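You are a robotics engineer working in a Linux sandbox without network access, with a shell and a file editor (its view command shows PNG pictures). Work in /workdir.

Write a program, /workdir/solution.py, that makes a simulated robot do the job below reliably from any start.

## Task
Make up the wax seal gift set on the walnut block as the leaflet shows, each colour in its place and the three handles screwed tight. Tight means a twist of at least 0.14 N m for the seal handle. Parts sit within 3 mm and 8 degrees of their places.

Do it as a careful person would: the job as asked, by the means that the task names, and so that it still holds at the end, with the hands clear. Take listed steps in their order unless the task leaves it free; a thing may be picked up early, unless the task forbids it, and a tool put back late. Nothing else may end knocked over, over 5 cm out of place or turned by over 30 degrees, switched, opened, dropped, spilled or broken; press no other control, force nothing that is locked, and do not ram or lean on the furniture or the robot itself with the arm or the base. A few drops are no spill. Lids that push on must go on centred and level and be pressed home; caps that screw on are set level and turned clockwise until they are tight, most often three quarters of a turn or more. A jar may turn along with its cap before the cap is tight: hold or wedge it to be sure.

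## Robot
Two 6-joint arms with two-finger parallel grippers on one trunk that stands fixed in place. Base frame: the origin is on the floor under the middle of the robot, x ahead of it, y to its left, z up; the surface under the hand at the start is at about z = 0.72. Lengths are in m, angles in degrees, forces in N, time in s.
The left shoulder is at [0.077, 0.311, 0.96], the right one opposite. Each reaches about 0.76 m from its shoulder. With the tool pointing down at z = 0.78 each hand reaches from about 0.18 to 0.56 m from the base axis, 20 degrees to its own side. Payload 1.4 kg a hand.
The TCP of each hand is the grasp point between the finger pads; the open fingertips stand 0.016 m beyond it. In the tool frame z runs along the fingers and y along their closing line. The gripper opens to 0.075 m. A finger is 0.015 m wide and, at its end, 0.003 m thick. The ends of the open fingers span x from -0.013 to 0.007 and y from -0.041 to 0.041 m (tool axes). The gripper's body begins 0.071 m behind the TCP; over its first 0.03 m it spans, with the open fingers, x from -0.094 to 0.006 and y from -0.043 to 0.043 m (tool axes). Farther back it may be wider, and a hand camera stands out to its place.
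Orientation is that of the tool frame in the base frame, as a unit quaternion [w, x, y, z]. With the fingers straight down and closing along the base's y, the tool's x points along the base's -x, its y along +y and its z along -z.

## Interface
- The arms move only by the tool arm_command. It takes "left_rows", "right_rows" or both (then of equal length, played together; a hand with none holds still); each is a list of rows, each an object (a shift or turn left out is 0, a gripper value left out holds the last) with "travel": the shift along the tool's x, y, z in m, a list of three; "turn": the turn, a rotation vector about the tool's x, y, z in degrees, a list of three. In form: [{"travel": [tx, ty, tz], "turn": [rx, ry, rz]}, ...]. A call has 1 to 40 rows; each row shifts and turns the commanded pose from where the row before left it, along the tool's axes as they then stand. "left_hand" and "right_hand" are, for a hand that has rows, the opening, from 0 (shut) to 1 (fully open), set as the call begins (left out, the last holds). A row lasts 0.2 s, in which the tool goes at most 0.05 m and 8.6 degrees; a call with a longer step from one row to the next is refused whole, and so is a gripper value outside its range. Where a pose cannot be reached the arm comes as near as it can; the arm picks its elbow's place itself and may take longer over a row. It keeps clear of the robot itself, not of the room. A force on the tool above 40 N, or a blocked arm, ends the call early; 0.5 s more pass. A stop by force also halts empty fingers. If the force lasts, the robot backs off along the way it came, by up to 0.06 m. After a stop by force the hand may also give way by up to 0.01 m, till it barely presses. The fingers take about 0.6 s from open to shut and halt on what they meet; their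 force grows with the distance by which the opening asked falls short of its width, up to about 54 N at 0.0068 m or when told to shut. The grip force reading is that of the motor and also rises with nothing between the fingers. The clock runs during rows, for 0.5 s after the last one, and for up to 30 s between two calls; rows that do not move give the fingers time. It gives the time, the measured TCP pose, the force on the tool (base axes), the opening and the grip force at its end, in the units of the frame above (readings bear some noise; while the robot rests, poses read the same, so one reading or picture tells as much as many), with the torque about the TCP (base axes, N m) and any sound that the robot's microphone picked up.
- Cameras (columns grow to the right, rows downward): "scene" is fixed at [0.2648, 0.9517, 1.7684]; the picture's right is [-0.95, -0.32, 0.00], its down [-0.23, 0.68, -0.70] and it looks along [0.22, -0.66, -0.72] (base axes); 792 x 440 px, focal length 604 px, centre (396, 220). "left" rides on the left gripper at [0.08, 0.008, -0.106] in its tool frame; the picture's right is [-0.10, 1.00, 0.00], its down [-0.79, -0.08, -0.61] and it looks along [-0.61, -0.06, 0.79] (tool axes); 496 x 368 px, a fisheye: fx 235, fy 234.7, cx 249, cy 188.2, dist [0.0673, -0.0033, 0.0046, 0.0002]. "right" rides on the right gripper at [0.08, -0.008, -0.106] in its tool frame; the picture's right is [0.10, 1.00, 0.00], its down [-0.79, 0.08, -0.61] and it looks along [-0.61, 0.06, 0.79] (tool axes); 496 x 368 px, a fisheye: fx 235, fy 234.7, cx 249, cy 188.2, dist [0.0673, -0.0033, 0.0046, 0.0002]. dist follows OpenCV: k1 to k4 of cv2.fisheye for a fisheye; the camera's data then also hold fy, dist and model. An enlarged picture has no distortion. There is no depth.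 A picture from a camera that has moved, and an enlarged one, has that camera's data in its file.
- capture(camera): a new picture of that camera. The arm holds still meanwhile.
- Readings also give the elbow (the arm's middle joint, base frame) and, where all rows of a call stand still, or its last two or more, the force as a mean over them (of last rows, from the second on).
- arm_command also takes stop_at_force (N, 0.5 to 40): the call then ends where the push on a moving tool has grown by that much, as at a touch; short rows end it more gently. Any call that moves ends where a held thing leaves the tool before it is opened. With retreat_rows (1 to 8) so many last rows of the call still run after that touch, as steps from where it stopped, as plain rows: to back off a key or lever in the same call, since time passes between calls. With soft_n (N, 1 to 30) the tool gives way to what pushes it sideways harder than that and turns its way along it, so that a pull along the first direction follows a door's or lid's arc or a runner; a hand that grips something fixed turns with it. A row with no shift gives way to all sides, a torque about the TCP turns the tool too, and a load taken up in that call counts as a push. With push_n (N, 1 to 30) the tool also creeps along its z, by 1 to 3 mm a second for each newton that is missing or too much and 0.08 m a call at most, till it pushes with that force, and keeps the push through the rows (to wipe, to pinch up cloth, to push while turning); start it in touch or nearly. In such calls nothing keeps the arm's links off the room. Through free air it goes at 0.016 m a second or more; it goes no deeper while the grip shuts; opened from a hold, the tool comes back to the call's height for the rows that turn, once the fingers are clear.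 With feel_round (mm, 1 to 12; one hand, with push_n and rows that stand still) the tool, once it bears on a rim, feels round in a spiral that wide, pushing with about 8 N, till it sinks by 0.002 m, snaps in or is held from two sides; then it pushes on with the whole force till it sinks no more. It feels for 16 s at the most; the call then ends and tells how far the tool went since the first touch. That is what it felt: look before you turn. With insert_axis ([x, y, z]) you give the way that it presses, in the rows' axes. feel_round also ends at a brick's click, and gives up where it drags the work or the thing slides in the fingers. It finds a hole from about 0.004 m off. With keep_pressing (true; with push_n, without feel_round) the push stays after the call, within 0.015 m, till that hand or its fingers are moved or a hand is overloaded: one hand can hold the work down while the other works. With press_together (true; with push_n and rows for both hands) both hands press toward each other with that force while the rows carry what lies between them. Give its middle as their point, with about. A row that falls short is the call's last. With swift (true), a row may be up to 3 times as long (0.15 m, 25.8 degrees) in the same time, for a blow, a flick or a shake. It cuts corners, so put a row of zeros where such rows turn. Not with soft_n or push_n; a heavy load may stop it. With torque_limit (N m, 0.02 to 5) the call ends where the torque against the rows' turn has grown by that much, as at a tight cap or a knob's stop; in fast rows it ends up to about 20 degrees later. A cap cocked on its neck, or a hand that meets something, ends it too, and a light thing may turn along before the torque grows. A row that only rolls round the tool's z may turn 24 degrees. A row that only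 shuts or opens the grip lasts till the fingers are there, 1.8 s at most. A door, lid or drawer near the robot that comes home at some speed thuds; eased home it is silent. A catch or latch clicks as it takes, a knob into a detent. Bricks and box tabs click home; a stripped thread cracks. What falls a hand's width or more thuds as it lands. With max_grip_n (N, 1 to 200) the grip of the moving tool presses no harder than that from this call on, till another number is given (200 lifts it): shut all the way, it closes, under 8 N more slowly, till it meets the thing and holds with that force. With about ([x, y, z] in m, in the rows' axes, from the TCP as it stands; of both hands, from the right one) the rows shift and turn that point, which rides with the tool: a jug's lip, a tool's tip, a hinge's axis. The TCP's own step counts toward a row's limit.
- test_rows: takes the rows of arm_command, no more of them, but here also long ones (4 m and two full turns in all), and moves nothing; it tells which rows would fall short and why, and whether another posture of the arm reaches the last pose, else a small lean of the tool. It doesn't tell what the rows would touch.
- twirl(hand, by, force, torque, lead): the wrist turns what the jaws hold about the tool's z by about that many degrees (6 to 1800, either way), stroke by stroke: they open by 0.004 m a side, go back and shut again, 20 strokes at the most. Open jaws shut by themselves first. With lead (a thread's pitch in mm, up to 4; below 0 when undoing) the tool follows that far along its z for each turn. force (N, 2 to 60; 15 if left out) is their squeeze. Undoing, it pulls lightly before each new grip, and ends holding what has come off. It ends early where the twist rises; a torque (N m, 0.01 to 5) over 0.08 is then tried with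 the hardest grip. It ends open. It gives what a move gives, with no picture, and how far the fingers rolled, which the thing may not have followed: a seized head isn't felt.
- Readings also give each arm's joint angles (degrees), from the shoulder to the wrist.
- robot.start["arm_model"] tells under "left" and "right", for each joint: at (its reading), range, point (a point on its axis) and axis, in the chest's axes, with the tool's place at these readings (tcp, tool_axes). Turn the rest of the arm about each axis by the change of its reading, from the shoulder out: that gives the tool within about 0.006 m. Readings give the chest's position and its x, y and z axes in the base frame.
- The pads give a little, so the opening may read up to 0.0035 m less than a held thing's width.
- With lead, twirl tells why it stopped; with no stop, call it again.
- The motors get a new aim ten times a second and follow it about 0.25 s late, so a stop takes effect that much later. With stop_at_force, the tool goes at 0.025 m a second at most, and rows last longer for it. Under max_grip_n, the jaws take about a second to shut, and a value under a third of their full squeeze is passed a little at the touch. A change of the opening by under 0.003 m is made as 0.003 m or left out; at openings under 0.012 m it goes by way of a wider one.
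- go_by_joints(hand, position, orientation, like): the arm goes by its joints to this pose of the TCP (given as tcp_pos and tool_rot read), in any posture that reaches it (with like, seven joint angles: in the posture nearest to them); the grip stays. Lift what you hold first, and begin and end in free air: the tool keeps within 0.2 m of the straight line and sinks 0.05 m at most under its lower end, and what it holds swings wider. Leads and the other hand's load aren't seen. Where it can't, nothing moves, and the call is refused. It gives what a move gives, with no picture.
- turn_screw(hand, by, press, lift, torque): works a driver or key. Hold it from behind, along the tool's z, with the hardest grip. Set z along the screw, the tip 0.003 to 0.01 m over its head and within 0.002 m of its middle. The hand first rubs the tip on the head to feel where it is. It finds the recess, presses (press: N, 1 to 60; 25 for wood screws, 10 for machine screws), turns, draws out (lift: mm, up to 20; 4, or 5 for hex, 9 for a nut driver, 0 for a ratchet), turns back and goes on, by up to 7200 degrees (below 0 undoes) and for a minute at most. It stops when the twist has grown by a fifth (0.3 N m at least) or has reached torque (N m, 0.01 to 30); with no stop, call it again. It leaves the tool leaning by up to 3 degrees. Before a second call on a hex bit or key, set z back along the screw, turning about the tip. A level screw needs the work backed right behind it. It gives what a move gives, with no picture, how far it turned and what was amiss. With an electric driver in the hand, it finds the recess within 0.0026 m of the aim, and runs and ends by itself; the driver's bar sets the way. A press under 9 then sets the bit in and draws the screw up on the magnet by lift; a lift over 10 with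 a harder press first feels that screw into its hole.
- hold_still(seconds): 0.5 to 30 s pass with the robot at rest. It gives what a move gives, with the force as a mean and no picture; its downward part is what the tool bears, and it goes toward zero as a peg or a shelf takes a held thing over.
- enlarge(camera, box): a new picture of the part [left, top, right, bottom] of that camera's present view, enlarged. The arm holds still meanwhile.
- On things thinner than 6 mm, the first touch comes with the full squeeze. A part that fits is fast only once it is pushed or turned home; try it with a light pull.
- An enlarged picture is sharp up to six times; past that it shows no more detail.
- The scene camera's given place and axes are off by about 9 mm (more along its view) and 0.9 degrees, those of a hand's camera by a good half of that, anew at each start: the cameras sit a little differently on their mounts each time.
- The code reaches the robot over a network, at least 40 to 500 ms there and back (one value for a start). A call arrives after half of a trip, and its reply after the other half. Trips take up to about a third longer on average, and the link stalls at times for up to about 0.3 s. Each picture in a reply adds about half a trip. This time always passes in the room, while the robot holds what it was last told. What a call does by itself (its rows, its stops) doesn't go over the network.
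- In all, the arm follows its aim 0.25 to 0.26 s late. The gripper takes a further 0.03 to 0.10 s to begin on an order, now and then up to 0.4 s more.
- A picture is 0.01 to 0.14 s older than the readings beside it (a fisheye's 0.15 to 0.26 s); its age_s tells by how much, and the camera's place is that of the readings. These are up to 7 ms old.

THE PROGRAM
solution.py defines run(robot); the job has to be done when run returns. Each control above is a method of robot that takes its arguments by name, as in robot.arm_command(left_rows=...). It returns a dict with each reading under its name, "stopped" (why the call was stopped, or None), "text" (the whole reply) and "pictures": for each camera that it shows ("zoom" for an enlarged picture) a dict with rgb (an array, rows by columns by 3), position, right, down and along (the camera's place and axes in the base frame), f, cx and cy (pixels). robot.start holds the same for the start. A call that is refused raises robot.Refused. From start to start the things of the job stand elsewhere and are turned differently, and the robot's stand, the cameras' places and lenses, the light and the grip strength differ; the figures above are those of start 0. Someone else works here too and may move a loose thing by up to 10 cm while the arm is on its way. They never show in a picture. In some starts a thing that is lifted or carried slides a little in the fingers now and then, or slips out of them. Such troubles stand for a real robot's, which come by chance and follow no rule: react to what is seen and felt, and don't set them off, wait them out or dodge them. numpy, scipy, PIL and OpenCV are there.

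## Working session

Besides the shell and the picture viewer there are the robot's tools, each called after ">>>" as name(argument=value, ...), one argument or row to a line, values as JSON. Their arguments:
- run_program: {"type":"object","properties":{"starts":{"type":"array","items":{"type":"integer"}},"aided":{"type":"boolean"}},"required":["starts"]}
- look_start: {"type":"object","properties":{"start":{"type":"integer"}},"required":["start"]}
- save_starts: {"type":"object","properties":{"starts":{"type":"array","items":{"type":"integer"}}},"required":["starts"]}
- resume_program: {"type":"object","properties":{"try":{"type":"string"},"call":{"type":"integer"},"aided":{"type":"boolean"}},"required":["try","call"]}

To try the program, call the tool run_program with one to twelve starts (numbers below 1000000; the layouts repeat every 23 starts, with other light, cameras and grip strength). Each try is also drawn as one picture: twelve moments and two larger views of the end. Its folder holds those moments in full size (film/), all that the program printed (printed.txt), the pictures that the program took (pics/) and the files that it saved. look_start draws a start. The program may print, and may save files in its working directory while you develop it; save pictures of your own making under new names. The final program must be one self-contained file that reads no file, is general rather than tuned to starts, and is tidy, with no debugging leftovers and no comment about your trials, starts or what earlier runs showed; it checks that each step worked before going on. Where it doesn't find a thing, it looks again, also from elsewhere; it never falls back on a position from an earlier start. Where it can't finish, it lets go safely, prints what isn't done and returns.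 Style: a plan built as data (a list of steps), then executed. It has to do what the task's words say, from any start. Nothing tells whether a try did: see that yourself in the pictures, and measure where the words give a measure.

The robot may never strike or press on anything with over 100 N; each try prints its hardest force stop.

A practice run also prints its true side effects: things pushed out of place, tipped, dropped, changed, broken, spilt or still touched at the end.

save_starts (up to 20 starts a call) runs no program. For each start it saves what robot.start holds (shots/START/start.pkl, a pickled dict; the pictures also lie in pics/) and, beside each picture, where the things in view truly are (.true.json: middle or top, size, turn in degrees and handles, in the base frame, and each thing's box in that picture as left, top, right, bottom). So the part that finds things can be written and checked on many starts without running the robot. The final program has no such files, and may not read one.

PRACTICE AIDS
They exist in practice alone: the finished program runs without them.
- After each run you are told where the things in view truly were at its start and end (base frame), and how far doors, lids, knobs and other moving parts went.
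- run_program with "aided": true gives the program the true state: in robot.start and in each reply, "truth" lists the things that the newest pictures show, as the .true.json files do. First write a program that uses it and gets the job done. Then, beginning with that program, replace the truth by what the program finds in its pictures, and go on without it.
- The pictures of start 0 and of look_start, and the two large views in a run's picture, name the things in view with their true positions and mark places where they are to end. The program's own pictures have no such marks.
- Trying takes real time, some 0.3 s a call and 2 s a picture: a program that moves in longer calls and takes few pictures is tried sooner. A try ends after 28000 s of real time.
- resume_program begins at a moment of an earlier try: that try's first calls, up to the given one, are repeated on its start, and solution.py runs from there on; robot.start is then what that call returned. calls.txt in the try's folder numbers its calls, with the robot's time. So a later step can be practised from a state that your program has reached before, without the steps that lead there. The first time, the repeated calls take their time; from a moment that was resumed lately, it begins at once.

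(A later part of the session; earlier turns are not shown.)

```bash
cd /workdir/dev; cat geo.py vis.py things.py
```

```text
from collections import Counter, namedtuple
from contextlib import suppress
from dataclasses import dataclass
from functools import cache, cached_property
from itertools import product

import cv2
import numpy as np
from scipy.interpolate import interp1d
from scipy.spatial import ConvexHull
from scipy.spatial.transform import Rotation

# ---------------------------------------------------------------- geometry

MM = 0.001
X, Y, Z = np.eye(3)


def unit(v):
    v = np.asarray(v, float)
    return v / np.maximum(np.linalg.norm(v, axis=-1, keepdims=True), 1e-12)


def length(v):
    return np.linalg.norm(v, axis=-1)


def shift(p):
    T = np.eye(4)
    T[:3, 3] = p
    return T


def frame(R, p=(0, 0, 0)):
    T = shift(p)
    T[:3, :3] = R
    return T


def turn(vector, about=(0, 0, 0)):
    """Rotation by a vector in degrees about a point."""
    R = cv2.Rodrigues(np.radians(np.asarray(vector, float)))[0]
    return frame(R, about - R @ about)


def turn_of(T):
    return Rotation.from_matrix(T[:3, :3]).as_rotvec(degrees=True)


def inv(T):
    return np.linalg.inv(T)


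def apply(T, points):
    return np.asarray(points) @ T[:3, :3].T + T[:3, 3]


def angle(a, b):
    return np.degrees(np.arccos(np.clip(unit(a) @ unit(b), -1, 1)))


def bearing(v):
    return np.degrees(np.arctan2(v[1], v[0]))


def swing(a, b):
    """Rotation vector of the shortest turn from direction a to direction b."""
    return unit(np.cross(a, b) + 1e-9 * X) * angle(a, b)


def offset(A, B):
    """What takes pose A to pose B: a rotation vector and a shift, in the axes that both are given in."""
    return turn_of(B @ inv(A)), B[:3, 3] - A[:3, 3]


def nudged(T, rotation, travel):
    """Poses turned about their own origins and shifted."""
    moved = turn(rotation) @ T
    moved[..., :3, 3] = T[..., :3, 3] + travel
    return moved


def alike(T, other, mm, degrees):
    """Which poses are near another one."""
    trace = (T[..., :3, :3] * other[:3, :3]).sum((-1, -2))
    return (length(T[..., :3, 3] - other[:3, 3]) < mm * MM) & (trace > 1 + 2 * np.cos(np.radians(degrees)))


def polygon(sides, inner, phase=0.0):
    a = np.radians(phase + (np.arange(sides) + 0.5) * 360 / sides)
    return inner / np.cos(np.pi / sides) * np.stack([np.cos(a), np.sin(a)], 1)


def rectangle(x, y):
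    return np.array([[x, y], [-x, y], [-x, -y], [x, -y]]) / 2


def ring(outline, z):
    return np.c_[outline, np.full(len(outline), z)]


def spread(A, B, gap):
    """Points about a gap apart on the segments A-B, and the segment of each."""
    count = np.maximum(1, np.round(length(B - A) / gap)).astype(int)
    index = np.repeat(np.arange(len(A)), count)
    part = (np.arange(count.sum()) - np.repeat(np.cumsum(count) - count, count) + 0.5) / count[index]
    return A[index] + (B - A)[index] * part[:, None], index


class Solid:
    """A convex body, whose square edges may be rounded."""

    def __init__(self, corners, rounding=0.0):
        hull, self.rounding = ConvexHull(corners), rounding
        self.corners = hull.points[hull.vertices]
        self.planes = hull.equations[np.unique(hull.equations.round(5) + 0.0, axis=0, return_index=True)[1]]
        face = np.repeat(np.arange(len(hull.simplices)), 3)
        k = np.tile(np.arange(3), len(hull.simplices))
        other = hull.neighbors[face, k]
        bend = (hull.equations[face, :3] * hull.equations[other, :3]).sum(1)
        keep = (face < other) & (bend < 0.9999)
        self.ends = [hull.points[hull.simplices[face, (k + i) % 3]][keep] for i in (1, 2)]
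        self.sides = hull.equations[face[keep]], hull.equations[other[keep]]
        self.sharp = bend[keep] < 0.6
        self.middle = self.corners.mean(0)
        self.radius = length(self.corners - self.middle).max()

    def distance(self, points):
        return (points @ self.planes[:, :3].T + self.planes[:, 3]).max(-1)

    def entry(self, eye, points):
        """How far from the eye to each point the line of sight enters the body (inf where it misses)."""
        start = self.planes @ np.r_[eye, 1]
        slope = (points - eye) @ self.planes[:, :3].T + 1e-12
        t = -start / slope
        enter, leave = np.where(slope < 0, t, 0).max(1), np.where(slope > 0, t, np.inf).min(1)
        return np.where(enter < leave, enter, np.inf)

    def edges(self, eye, gap):
        """Points on the edges that face the eye, their directions, and which of them lie on the outline."""
        first, second = (side @ np.r_[eye, 1] > 0 for side in self.sides)
        keep = (first != second) | (first & self.sharp)
        A, B = (end[keep] for end in self.ends)
        points, i = spread(A, B, gap * np.clip(length(B - A) / (30 * MM), 1, 3))
        along = unit(B - A)[i]
        along *= np.sign((np.cross(points - eye, along) * (self.middle - points)).sum(1))[:, None]
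        inward, outline = unit(np.cross(points - eye, along)), (first != second)[keep][i]
        cut = sum(abs((side[keep][i, :3] * inward).sum(1)) for side in self.sides) - 1
        return points + inward * (self.rounding * outline * cut)[:, None], along, outline


def prism(outline, low, high, rounding=0.0):
    return Solid(np.r_[ring(outline, low), ring(outline, high)] * MM, rounding * MM)


def lathe(*profile, sides=28):
    return Solid(np.concatenate([ring(polygon(sides, r), z) for z, r in profile]) * MM)


def box(low, high, rounding=0.0):
    return Solid(np.array(np.meshgrid(*zip(low, high))).reshape(3, -1).T * MM, rounding * MM)


class Shape:
    """A rigid thing made of convex bodies."""

    def __init__(self, *solids):
        self.solids = solids
        self.corners = np.concatenate([s.corners for s in solids])
        self.middle = np.r_[self.corners[:, :2].mean(0), (self.corners[:, 2].min() + self.corners[:, 2].max()) / 2]
        self.radius = length(self.corners - self.middle).max()

    @cached_property
    def surface(self):
        """Points a few millimetres apart all over the thing."""
        points = [self.corners]
        for solid in self.solids:
            steps = [np.linspace(a, b, int((b - a) / (3.5 * MM)) + 2) for a, b in zip(solid.corners.min(0), solid.corners.max(0))]
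            grid = np.array(list(product(*steps)))
            depth = grid @ solid.planes[:, :3].T + solid.planes[:, 3]
            onto = grid - solid.planes[depth.argmax(1), :3] * depth.max(1, keepdims=True)
            points.append(onto[(abs(depth.max(1)) < 2 * MM) & (solid.distance(onto) < 0.2 * MM)])
        return np.concatenate(points)

    def distance(self, points):
        return np.min([s.distance(points) for s in self.solids], 0)

    def entry(self, eye, points):
        return np.min([s.entry(eye, points) for s in self.solids], 0)

    def edges(self, eye, gap):
        """Visible edge points; along an outline the thing lies to the right in the picture."""
        found = []
        for solid in self.solids:
            points, along, outline = solid.edges(eye, gap)
            beside = points - 0.2 * MM * unit(np.cross(points - eye, along))
            entry = np.min([np.full(len(points), np.inf)]
                           + [s.entry(eye, beside) for s in self.solids if s is not solid], 0)
            keep = (entry > 1.005) & (np.isinf(entry) | (entry > 1.02) | ~outline)
            found.append((points[keep], along[keep], (outline & np.isinf(entry))[keep]))
        return [np.concatenate(x) for x in zip(*found)]


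def concealed(eye, points, things):
    """Which points lie behind one of the things, which are shapes at poses."""
    hidden = np.zeros(len(points), bool)
    for shape, T in things:
        back = inv(T)
        hidden |= shape.entry(apply(back, eye), apply(back, points)) < 0.99
    return hidden


# ---------------------------------------------------------------- pictures

GAMMA = 1.5
TONES = np.float32([[0.3, 2, 0], [0.5, -2, 1.5], [0.2, 0, -1.5]]) / GAMMA

# Where each colour lies in the plane of red over green and green over blue.
PALETTE = {
    "plain": [(0, 0.05), (0.3, 0.4), (0.55, 0.55), (0.62, 0.65), (0.65, 0.3), (1.0, 0.35), (-0.1, 0.15)],
    "red": [(2.1, 0.05), (1.65, 0.05), (1.7, 0.35)],
    "green": [(-1.1, 0.5), (-0.85, 0.45), (-0.58, 0.3), (-0.45, 0.62), (-0.1, 0.65)],
    "blue": [(-0.6, -0.72), (-0.35, -0.45), (-0.05, -0.48)],
    "purple": [(0.9, -0.85), (0.65, -0.6), (0.95, -0.58)],
    "teal": [(-1.25, 0), (-0.8, 0)],
    "pink": [(1.05, -0.17), (0.8, -0.1)],
    "gold": [(0.5, 1.55), (0.5, 1.1), (0.2, 0.95), (0.8, 1.3), (1.05, 1.9)],
}
IN_GLARE = {"red": "pink"}


@cache
def nearness(colour, faded):
    """A table over the colour plane: 1 where this colour is the nearest by far, 0 where another is.

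    A faded colour, as glare leaves it, has only to be told from the plain ones."""
    grid = np.dstack(np.meshgrid(*[np.arange(-2.5, 2.5, 0.05)] * 2))
    own, others = PALETTE[colour], [spot for name in PALETTE if name != colour for spot in PALETTE[name]]
    if faded:
        own, others = np.r_[own, np.array(own[:2]) * 0.5, np.array(own[:1]) * 0.3], PALETTE["plain"] + PALETTE["gold"]
    own, others = (length(grid[:, :, None] - np.array(spots)).min(2) for spots in (own, others))
    return np.clip(0.5 + 2 * (others - own), 0, 1).astype(np.float32)


def sample(image, pixels):
    grid = pixels.astype(np.float32).reshape(len(pixels), -1, 2)
    values = cv2.remap(image, grid, None, cv2.INTER_LINEAR, borderMode=cv2.BORDER_REPLICATE)
    return values.reshape(pixels.shape[:-1] + image.shape[2:])


class View:
    """An enlarged picture. tone holds log brightness, red over green and green over blue."""

    def __init__(self, picture, pose):
        self.rgb, self.pose, self.shows_block = picture["rgb"], pose, False
        self.f, self.centre = picture["f"], np.array([picture["cx"], picture["cy"]]) - 0.5
        self.light = cv2.GaussianBlur((self.rgb.astype(np.float32) + 15) ** GAMMA, (0, 0), 0.8)
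        self.tone = np.log(self.light) @ TONES
        self.outline = cache(self.outline)

    @property
    def eye(self):
        return self.pose[:3, 3]

    def likeness(self, colour, faded=False):
        bright = self.tone[..., 0]
        if colour == "pale":
            return np.clip(2 * (bright - np.percentile(bright, 25) - 0.15), 0, 1)
        if colour == "cork":
            return np.clip(3 * (self.tone[..., 1] + self.tone[..., 2] - 0.45), 0, 1)
        if colour == "white":
            tint = length(self.tone[..., 1:] - np.float32([0.1, 0.15]))
            return np.clip(5 * (bright - np.median(bright) - 0.15), 0, 1) * np.clip(2.7 - 9 * tint, 0, 1)
        like = sample(nearness(colour, faded and colour != "gold"), (self.tone[..., 1:] + 2.5) / 0.05)
        glare = (self.rgb[..., 1] > 225) * (self.tone[..., 1] < 0.15) * np.clip(0.5 + 2 * self.tone[..., 2], 0, 1)
        return np.maximum(like, glare) if colour == "gold" else like

    def outline(self, colour):
        """What lies inside the outline of a part of this colour, brass included; a tea light's cup has none of its own."""
        return None if colour == "white" else np.maximum(self.likeness(colour, faded=True), self.likeness("gold"))

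    def pixels(self, points):
        local = (points - self.eye) @ self.pose[:3, :3]
        return local[..., :2] / np.maximum(local[..., 2:], 1e-3) * self.f + self.centre

    def rays(self, pixels):
        flat = (np.asarray(pixels, float) - self.centre) / self.f
        return unit(np.concatenate([flat, np.ones_like(flat[..., :1])], -1) @ self.pose[:3, :3].T)

    def shows(self, pixels, border=3):
        return ((pixels > border) & (pixels < np.array(self.rgb.shape[1::-1]) - 1 - border)).all(-1)

    def hidden(self, points, things):
        return concealed(self.eye, points, things)


def edge_marks(view, shape, T, likeness, blockers, span):
    """Looks across every visible edge of a shape for steps in the picture.

    It gives points on the edges, how their pixels go across as they move, and the places and weights of the steps."""
    gap = max(0.6 * MM, 5 * length(T[:3, 3] - view.eye) / view.f)
    points, along, outline = shape.edges(apply(inv(T), view.eye), gap)
    points, along = apply(T, points), along @ T[:3, :3].T
    pixels = view.pixels(points)
    keep = view.shows(pixels)
    keep[keep] = ~view.hidden(points[keep], blockers)
    if keep.sum() < 12:
        return None
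    points, along, outline, pixels = points[keep], along[keep], outline[keep], pixels[keep]
    tangent = unit(view.pixels(points + 1e-4 * along) - pixels)
    normal = tangent[:, ::-1] * [-1, 1]
    steps = np.arange(-np.ceil(span) - 4, np.ceil(span) + 5)
    line = pixels[:, None] + steps[:, None] * normal[:, None]
    light = np.mean([sample(view.light, line + k * tangent[:, None]) for k in (-2, 0, 2)], 0)
    change = length((light[:, 2:] - light[:, :-2]) / cv2.blur(light, (11, 1))[:, 1:-1] @ TONES)
    before, peak, after = change[:, 2:-4], change[:, 3:-3], change[:, 4:-2]
    place = steps[4:-4] + 0.5 * np.clip((before - after) / np.minimum(before - 2 * peak + after, -1e-6), -1, 1)
    weight = (peak >= before) * (peak > after) * peak ** 2 / (peak ** 2 + 0.07 ** 2) * (peak > 0.025)
    if likeness is not None:
        like = sample(likeness, line)
        inside, outside = like[:, 7:-1], like[:, 1:-7]
        weight = weight * np.where(outline[:, None], np.clip(0.2 + 0.3 * inside + inside - outside, 0.03, 1), 0.7)
    local = (points - view.eye) @ view.pose[:3, :3]
    pull = np.c_[normal, -(normal * local[:, :2]).sum(1) / local[:, 2]] * view.f / local[:, 2:]
    return points, pull @ view.pose[:3, :3].T, place, weight


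def met(place, weight):
    return (weight * np.exp(-0.5 * (place / 1.2) ** 2)).max(1)


def fit(view, shape, T, turns, shifts, blockers, likeness=None, span=12.0, expected=None, pivot=None):
    """Moves a shape till its edges lie on the picture's, and tells what share of them do.

    turns (degrees, about the pivot) and shifts (mm) tell how far it is likely to be from the expected pose:
    one number, one for each axis, or three directions as columns."""
    pivot = shift(shape.middle if pivot is None else pivot)
    expected = (T if expected is None else expected) @ pivot
    turns, shifts = (np.array(v) if np.ndim(v) == 2 else np.eye(3) * v for v in (turns, shifts))
    widths = [span * 0.6 ** i for i in range(12) if span * 0.6 ** i > 1.2] + [1.0, 0.8]
    for width in widths:
        marks = edge_marks(view, shape, T, likeness, blockers, 2.5 * width)
        if marks is None:
            return T, 0.0
        points, pull, place, weight = marks
        J = np.c_[np.cross(points - (T @ pivot)[:3, 3], pull) @ np.radians(turns), pull @ shifts * MM]
        rotation, travel = offset(T @ pivot, expected)
        home = np.r_[inv(turns) @ rotation, inv(shifts) @ travel / MM]
        step = np.zeros(6)
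        for _ in range(4):
            near = weight * np.exp(-0.5 * ((place - (J @ step)[:, None]) / width) ** 2)
            total = near.sum(1) + 1e-9
            trust = total / (total + 0.15) / (2.0 * width) ** 2
            target = (near * place).sum(1) / total
            step = np.linalg.solve(J.T @ (J * trust[:, None]) + np.eye(6), J.T @ (trust * target) + home)
        T = nudged(T @ pivot, turns @ step[:3], shifts @ step[3:] * MM) @ inv(pivot)
    return T, float(met(place - (J @ step)[:, None], weight).mean())


# ---------------------------------------------------------------- the kit
# Sizes are in mm. Places are given in the block's frame: from the middle of its top, x from the lettering to
# the far edge, z up.

TABLE, POCKET_DEPTH = -28 * MM, 6.8 * MM
POCKETS = {
    "slot 1": ((0, 105), lambda e: rectangle(91.7 + 2 * e, 14.2 + 2 * e)),
    "slot 2": ((0, 75), lambda e: rectangle(91.7 + 2 * e, 14.2 + 2 * e)),
    "slot 3": ((0, 45), lambda e: rectangle(91.7 + 2 * e, 14.2 + 2 * e)),
    "slot 4": ((0, 15), lambda e: rectangle(91.7 + 2 * e, 14.2 + 2 * e)),
    "round pocket": ((-36, -98), lambda e: polygon(16, 19.8 + e)),
    "triangular pocket": ((-32, -40), lambda e: polygon(3, 10.5 + e, 180)),
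    "hexagonal pocket": ((36, -100), lambda e: polygon(6, 14 + e)),
    "square pocket": ((36, -40), lambda e: polygon(4, 12.5 + e)),
}
BOARD, PEG_STRIP = box((-120, -370, -28), (120, 370, -19), 1), box((20, -355, -19), (70, -175, -13), 0.6)
FRAME, BLOCK = box((-89.8, -144.8, -19), (89.8, 144.8, -10.3)), box((-75, -130, -10), (75, 130, 0))
PEGS = [prism(polygon(8, 3) + (45, y), -13, -4) for y in (-200, -265, -330)]


class Fixture(Shape):
    """The block in its frame on the board. Of the pockets, the rims show and a part of the pale floors.

    These floors count as its outlines; without pockets, the cork board's own outline does."""

    def __init__(self, pockets):
        super().__init__(BOARD, PEG_STRIP, FRAME, BLOCK, *PEGS)
        self.feet = [ring(rectangle(151.5, 261.5), -10.3) * MM, ring(rectangle(178, 287.5), -19) * MM]
        self.rings = [[ring(outline(e) + middle, z) * MM for e, z in ((0, -6.6), (0, -1), (0.75, 0))]
                      for middle, outline in pockets]

    def edges(self, eye, gap):
        def sides(loop):
            return unit(np.roll(loop, -1, 0) - loop)

        def depth_inside(points, loop):
            seen = eye + (points - eye) * (loop[0, 2] - eye[2]) / (points[:, 2:] - eye[2])
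            return ((seen[:, None] - loop) * np.cross(Z, sides(loop))).sum(-1).min(1)

        points, along, outline = super().edges(eye, gap)
        found = [(points, along, outline & (not self.rings))]
        for loop in self.feet:
            points, i = spread(loop, np.roll(loop, -1, 0), 3 * gap)
            keep = RAISED.entry(eye, points) > 0.99
            found.append((points[keep], sides(loop)[i][keep], np.zeros(keep.sum(), bool)))
        for loops in self.rings:
            for loop in loops:
                points, i = spread(loop, np.roll(loop, -1, 0), gap)
                inside = [depth_inside(points, other) for other in loops if other is not loop]
                pale = np.min(inside, 0) > 0
                keep = pale | ((loop is loops[2]) & (inside[0] < -3 * MM))
                found.append((points[keep], -sides(loop)[i][keep], pale[keep]))
        return [np.concatenate(x) for x in zip(*found)]


class Relief:
    """The heights of what is on the table, on a grid of millimetres."""
    HALF = np.array([420, 640])

    def __init__(self, things=(), heights=None):
        self.heights = np.full(2 * self.HALF, TABLE, np.float32) if heights is None else heights.copy()
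        for shape, T in things:
            for solid in shape.solids:
                corners = self.cells(apply(T, solid.corners))
                i, j = np.mgrid[tuple(slice(c.min(), c.max() + 1) for c in corners)]
                planes = solid.planes @ inv(T)
                side = (np.dstack([i, j]) - self.HALF) * MM @ planes[:, :2].T + planes[:, 3]
                level = -side / np.where(abs(planes[:, 2]) < 1e-6, 1e-6, planes[:, 2])
                top, bottom = level[..., planes[:, 2] > -1e-6].min(-1), level[..., planes[:, 2] <= -1e-6].max(-1)
                self.heights[i, j] = np.maximum(self.heights[i, j], np.where(top > bottom, top, TABLE))

    def cells(self, points):
        return tuple(np.clip(np.rint(points[..., k] / MM).astype(int) + n, 0, 2 * n - 1) for k, n in enumerate(self.HALF))

    def pocketed(self):
        heights = self.heights.copy()
        for middle, outline in POCKETS.values():
            cv2.fillConvexPoly(heights, np.int32(np.rint(outline(0) + middle + self.HALF))[:, ::-1], -POCKET_DEPTH)
        return Relief(heights=heights)

    def widened(self, mm):
        return Relief(heights=(cv2.dilate if mm > 0 else cv2.erode)(self.heights, np.ones((2 * abs(mm) + 1,) * 2)))

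    def gap(self, points):
        return points[..., 2] - self.heights[self.cells(points)]

    def landings(self, points, direction, ahead):
        """The distances ahead at which points that go in a direction touch down."""
        down = self.gap(points + ahead[:, None, None] * direction).min(1) <= 0
        return ahead[1:][down[1:] & ~down[:-1]]


FIXTURE, BARE, RAISED, HERE = Fixture(POCKETS.values()), Fixture([]), Shape(BOARD, FRAME, BLOCK), np.eye(4)
FLOORS = Shape(*[prism(outline(-1) + middle, -4, -3) for middle, outline in POCKETS.values()])
GROUND = Relief([(FIXTURE, HERE)])
SURFACE = GROUND.pocketed()
FOOTING = SURFACE.widened(-4)


def tilted(tilt, headings):
    return [(turn(Z * heading) @ turn(Y * tilt))[:3, 2] for heading in headings]


def spins(count, axis=Z, about=(0, 0, 0)):
    return np.array([turn(axis * 360 * i / count, about) for i in range(count)])


# Where a part may be pinched. The place is a frame on the part with the pads closing along y and the tool coming
# down z, leaning by one of the angles. The fingertips go this deep below it; None puts the pads' middle on it.
# The pads may also meet the part askew by one of the skews; it then rolls into line with them.
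Pinch = namedtuple("Pinch", "place width gap angles depth skews cost")


class Form:
    """A kind of part. rests and leanings are its directions that point up when it lies level or against something,
    turns are those that leave it as it was, slides those that leave most of its edges in line, and from its tips
    it falls back by itself when it is let go. views tells how ill it is judged, by the sight's angle to the vertical.
    Along scooping, in mm, a slanting fingertip goes toward it on the ground. Pressed on a rim, it skids away from
    the wrist, which gives way."""
    tips, slides, stable, play, scooping, skid = [], [], 1, 2.5 * MM, [-2], 0
    views = [0, 25, 66, 81], [1.5, 0, 0, 2.5]

    def lean(self, T):
        return min(angle((T @ self.turns)[:, 2, :3], up).min() for up in self.rests)

    def usual(self, T):
        return np.interp(T[2, :3] @ self.rests[0], [-0.9, -0.1, 1], [0.55, 0.88, 1])

    def is_unclear(self, T, sight):
        """Whether a view hardly shows which way round the part lies."""
        return False

    def is_blank(self, view, T):
        """Whether a picture shows a smooth face where, one way round, the part would have a stud."""
        return False

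    def as_felt(self, hold, width):
        """The hold that agrees with the width between the fingers."""
        return hold

    def apart(self, A, B):
        """The angle between two poses."""
        traces = (A[:3, :3].T @ B[:3, :3] * self.turns[:, :3, :3]).sum((1, 2))
        return np.degrees(np.arccos(np.clip((traces.max() - 1) / 2, -1, 1)))


class Stick(Form):
    shape = skin = Shape(prism(rectangle(90, 13), 0, 15, rounding=1.4))
    rests, leanings, yaw_step, guesses = [Z, Y], [unit(Z + Y), unit(Z - Y)], 6, 4
    turns = (spins(2)[:, None] @ spins(2, X, shape.middle)).reshape(-1, 4, 4)
    tips, stable, squeeze = [30 * X, -30 * X], 2, 20
    slides = [shift(11 * MM * X), shift(-11 * MM * X)]
    views = [0, 25, 54, 63, 81], [1.5, 0, 0, 1.5, 3.5]
    pinches = [Pinch(shift([x * MM, 0, 7.5 * MM]) @ turn(X * roll) @ shift(Z * height / 2 * MM), width, 7,
                     range(-45, 61, 15), depth, skews, abs(x) / 50 + cost)
               for x in (-24, 0, 24) for roll, width, height, depth, skews, cost in (
                   (0, 13, 15, 7, [12], 0), (0, 13, 15, 4.5, [12], 1.25), (0, 13, 15, 11, [24, 33], 3),
                   (90, 15, 13, 6, [12], 0.5), (90, 15, 13, 3.5, [12], 1.75), (90, 15, 13, 8.5, [24, 33], 3))]

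    def as_felt(self, hold, width):
        return hold if (abs(hold[1, 1]) > 0.7) == (width < 14 * MM) else turn(X * 90, self.shape.middle) @ hold


class TeaLight(Form):
    shape, skin = Shape(lathe((0, 18.55), (15.8, 18.55))), Shape(lathe((15.3, 18.55), (15.8, 18.55)))
    rests, leanings, yaw_step, guesses = [Z], tilted(22, [0]), 45, 5
    turns, squeeze = spins(36), 10
    pinches = [Pinch(shift(16 * MM * Z), 38, 8, range(-30, 51, 10), 8, [], 0)]


class Die(Form):
    yaw_step, guesses, squeeze, skid = 12, 10, 40, 2.5 * MM
    stable, tips = 2, [30 * X, -30 * X, 30 * Y, -30 * Y]
    stud, flip = lathe((16, 3.95), (23.5, 3.95), (25, 2.95), sides=20), turn(X * 180, 8 * MM * Z)

    def __init__(self, sides, inner, phase=0):
        self.shape = self.skin = Shape(prism(polygon(sides, inner, phase), 0, 16, rounding=0.3), self.stud)
        headings = np.linspace(0, 360 / sides, 12 // sides, endpoint=False)
        self.rests = [Z] + tilted(90, [phase + 180]) + tilted(180 - bearing([inner - 2.95, 9]), [phase + 180])
        self.leanings = tilted(21, headings) + tilted(42, headings)
        self.turns = spins(sides)
        by_stud = [Pinch(shift(25 * MM * Z) @ turn(Z * spin), 7.9, 4.5, range(-60, 101, 10), 8, [], 0)
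                   for spin in range(0, 360 // sides, 15)]
        edge = turn(Z * (phase + 180)) @ shift(np.array([inner * (2 if sides == 3 else 1), 0, 8]) * MM) @ turn(Y * 90)
        by_faces = [Pinch(edge @ turn(Z * spin), 16, 6, range(-45, 46, 15), 13 if sides == 3 else 6.5, [12, 24], 1)
                    for spin in (90, -90)]
        by_sides = [Pinch(shift(8 * MM * Z) @ turn(X * flip) @ shift(8 * MM * Z) @ turn(Z * (phase + spin)),
                          inner * (3 if sides == 3 else 2), 6, range(-45, 61, 15), 10, [], 2)
                    for flip in (0, 180) for spin in (90, -90)]
        self.pinches = by_stud + by_faces + by_sides

    def is_unclear(self, T, sight):
        return abs(T[2, 2]) < 0.5 and abs(T[:3, 2] @ sight) > 0.57

    def is_blank(self, view, T):
        facing = unit(view.eye - apply(T, self.shape.middle)) @ T[:3, 2]
        bright = view.tone[silhouette(view, [(Shape(self.stud), T if facing > 0 else T @ self.flip)]) > 0, 0]
        return abs(facing) > 0.4 and len(bright) > 100 and np.ptp(np.percentile(bright, [5, 95])) < 0.2


class Handle(Form):
    shape = Shape(lathe((0, 7.9), (12, 7.9)), lathe((12, 7.9), (16.5, 9.4), (26, 6.9)),
                  lathe((26, 6.9), (50, 13.45), (66, 13.45), (70, 11.3), (75, 5.9)))
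    skin = Shape(*shape.solids[1:])
    rests, leanings, yaw_step, guesses = tilted(83, [0]) + [Z], tilted(105, [0]), 10, 5
    turns, tips, squeeze, play, scooping = spins(60), [18 * Y, -18 * Y], 40, 4 * MM, range(-6, 5, 2)
    views, skid = ([9, 15, 25, 66, 81], [8, 1, 0, 0, 2.5]), 5 * MM
    pinches = [Pinch(shift(58 * MM * Z), 27, 11, [*range(-150, -29, 15), *range(15, 151, 9)], None, [], 0)]
    pinches += [Pinch(shift(55 * MM * Z) @ turn(Y * 90) @ turn(Z * spin), 27, 6, range(-45, 46, 9), depth, [], cost)
                for depth, cost in ((6, 3), (1, 4.5), (-2, 7)) for spin in (0, 180)]


Part = namedtuple("Part", "name colour form")
STICK, HANDLE = Stick(), Handle()
PARTS = {part.name: part for part in [
    Part("red stick", "red", STICK), Part("green stick", "green", STICK),
    Part("blue stick", "blue", STICK), Part("purple stick", "purple", STICK),
    Part("tea light", "white", TeaLight()),
    Part("pink handle", "pink", HANDLE), Part("teal handle", "teal", HANDLE), Part("yellow handle", "gold", HANDLE),
    Part("triangular die", "gold", Die(3, 10, 180)), Part("square die", "gold", Die(4, 12)),
    Part("hexagonal die", "gold", Die(6, 13.5)),
]}
```

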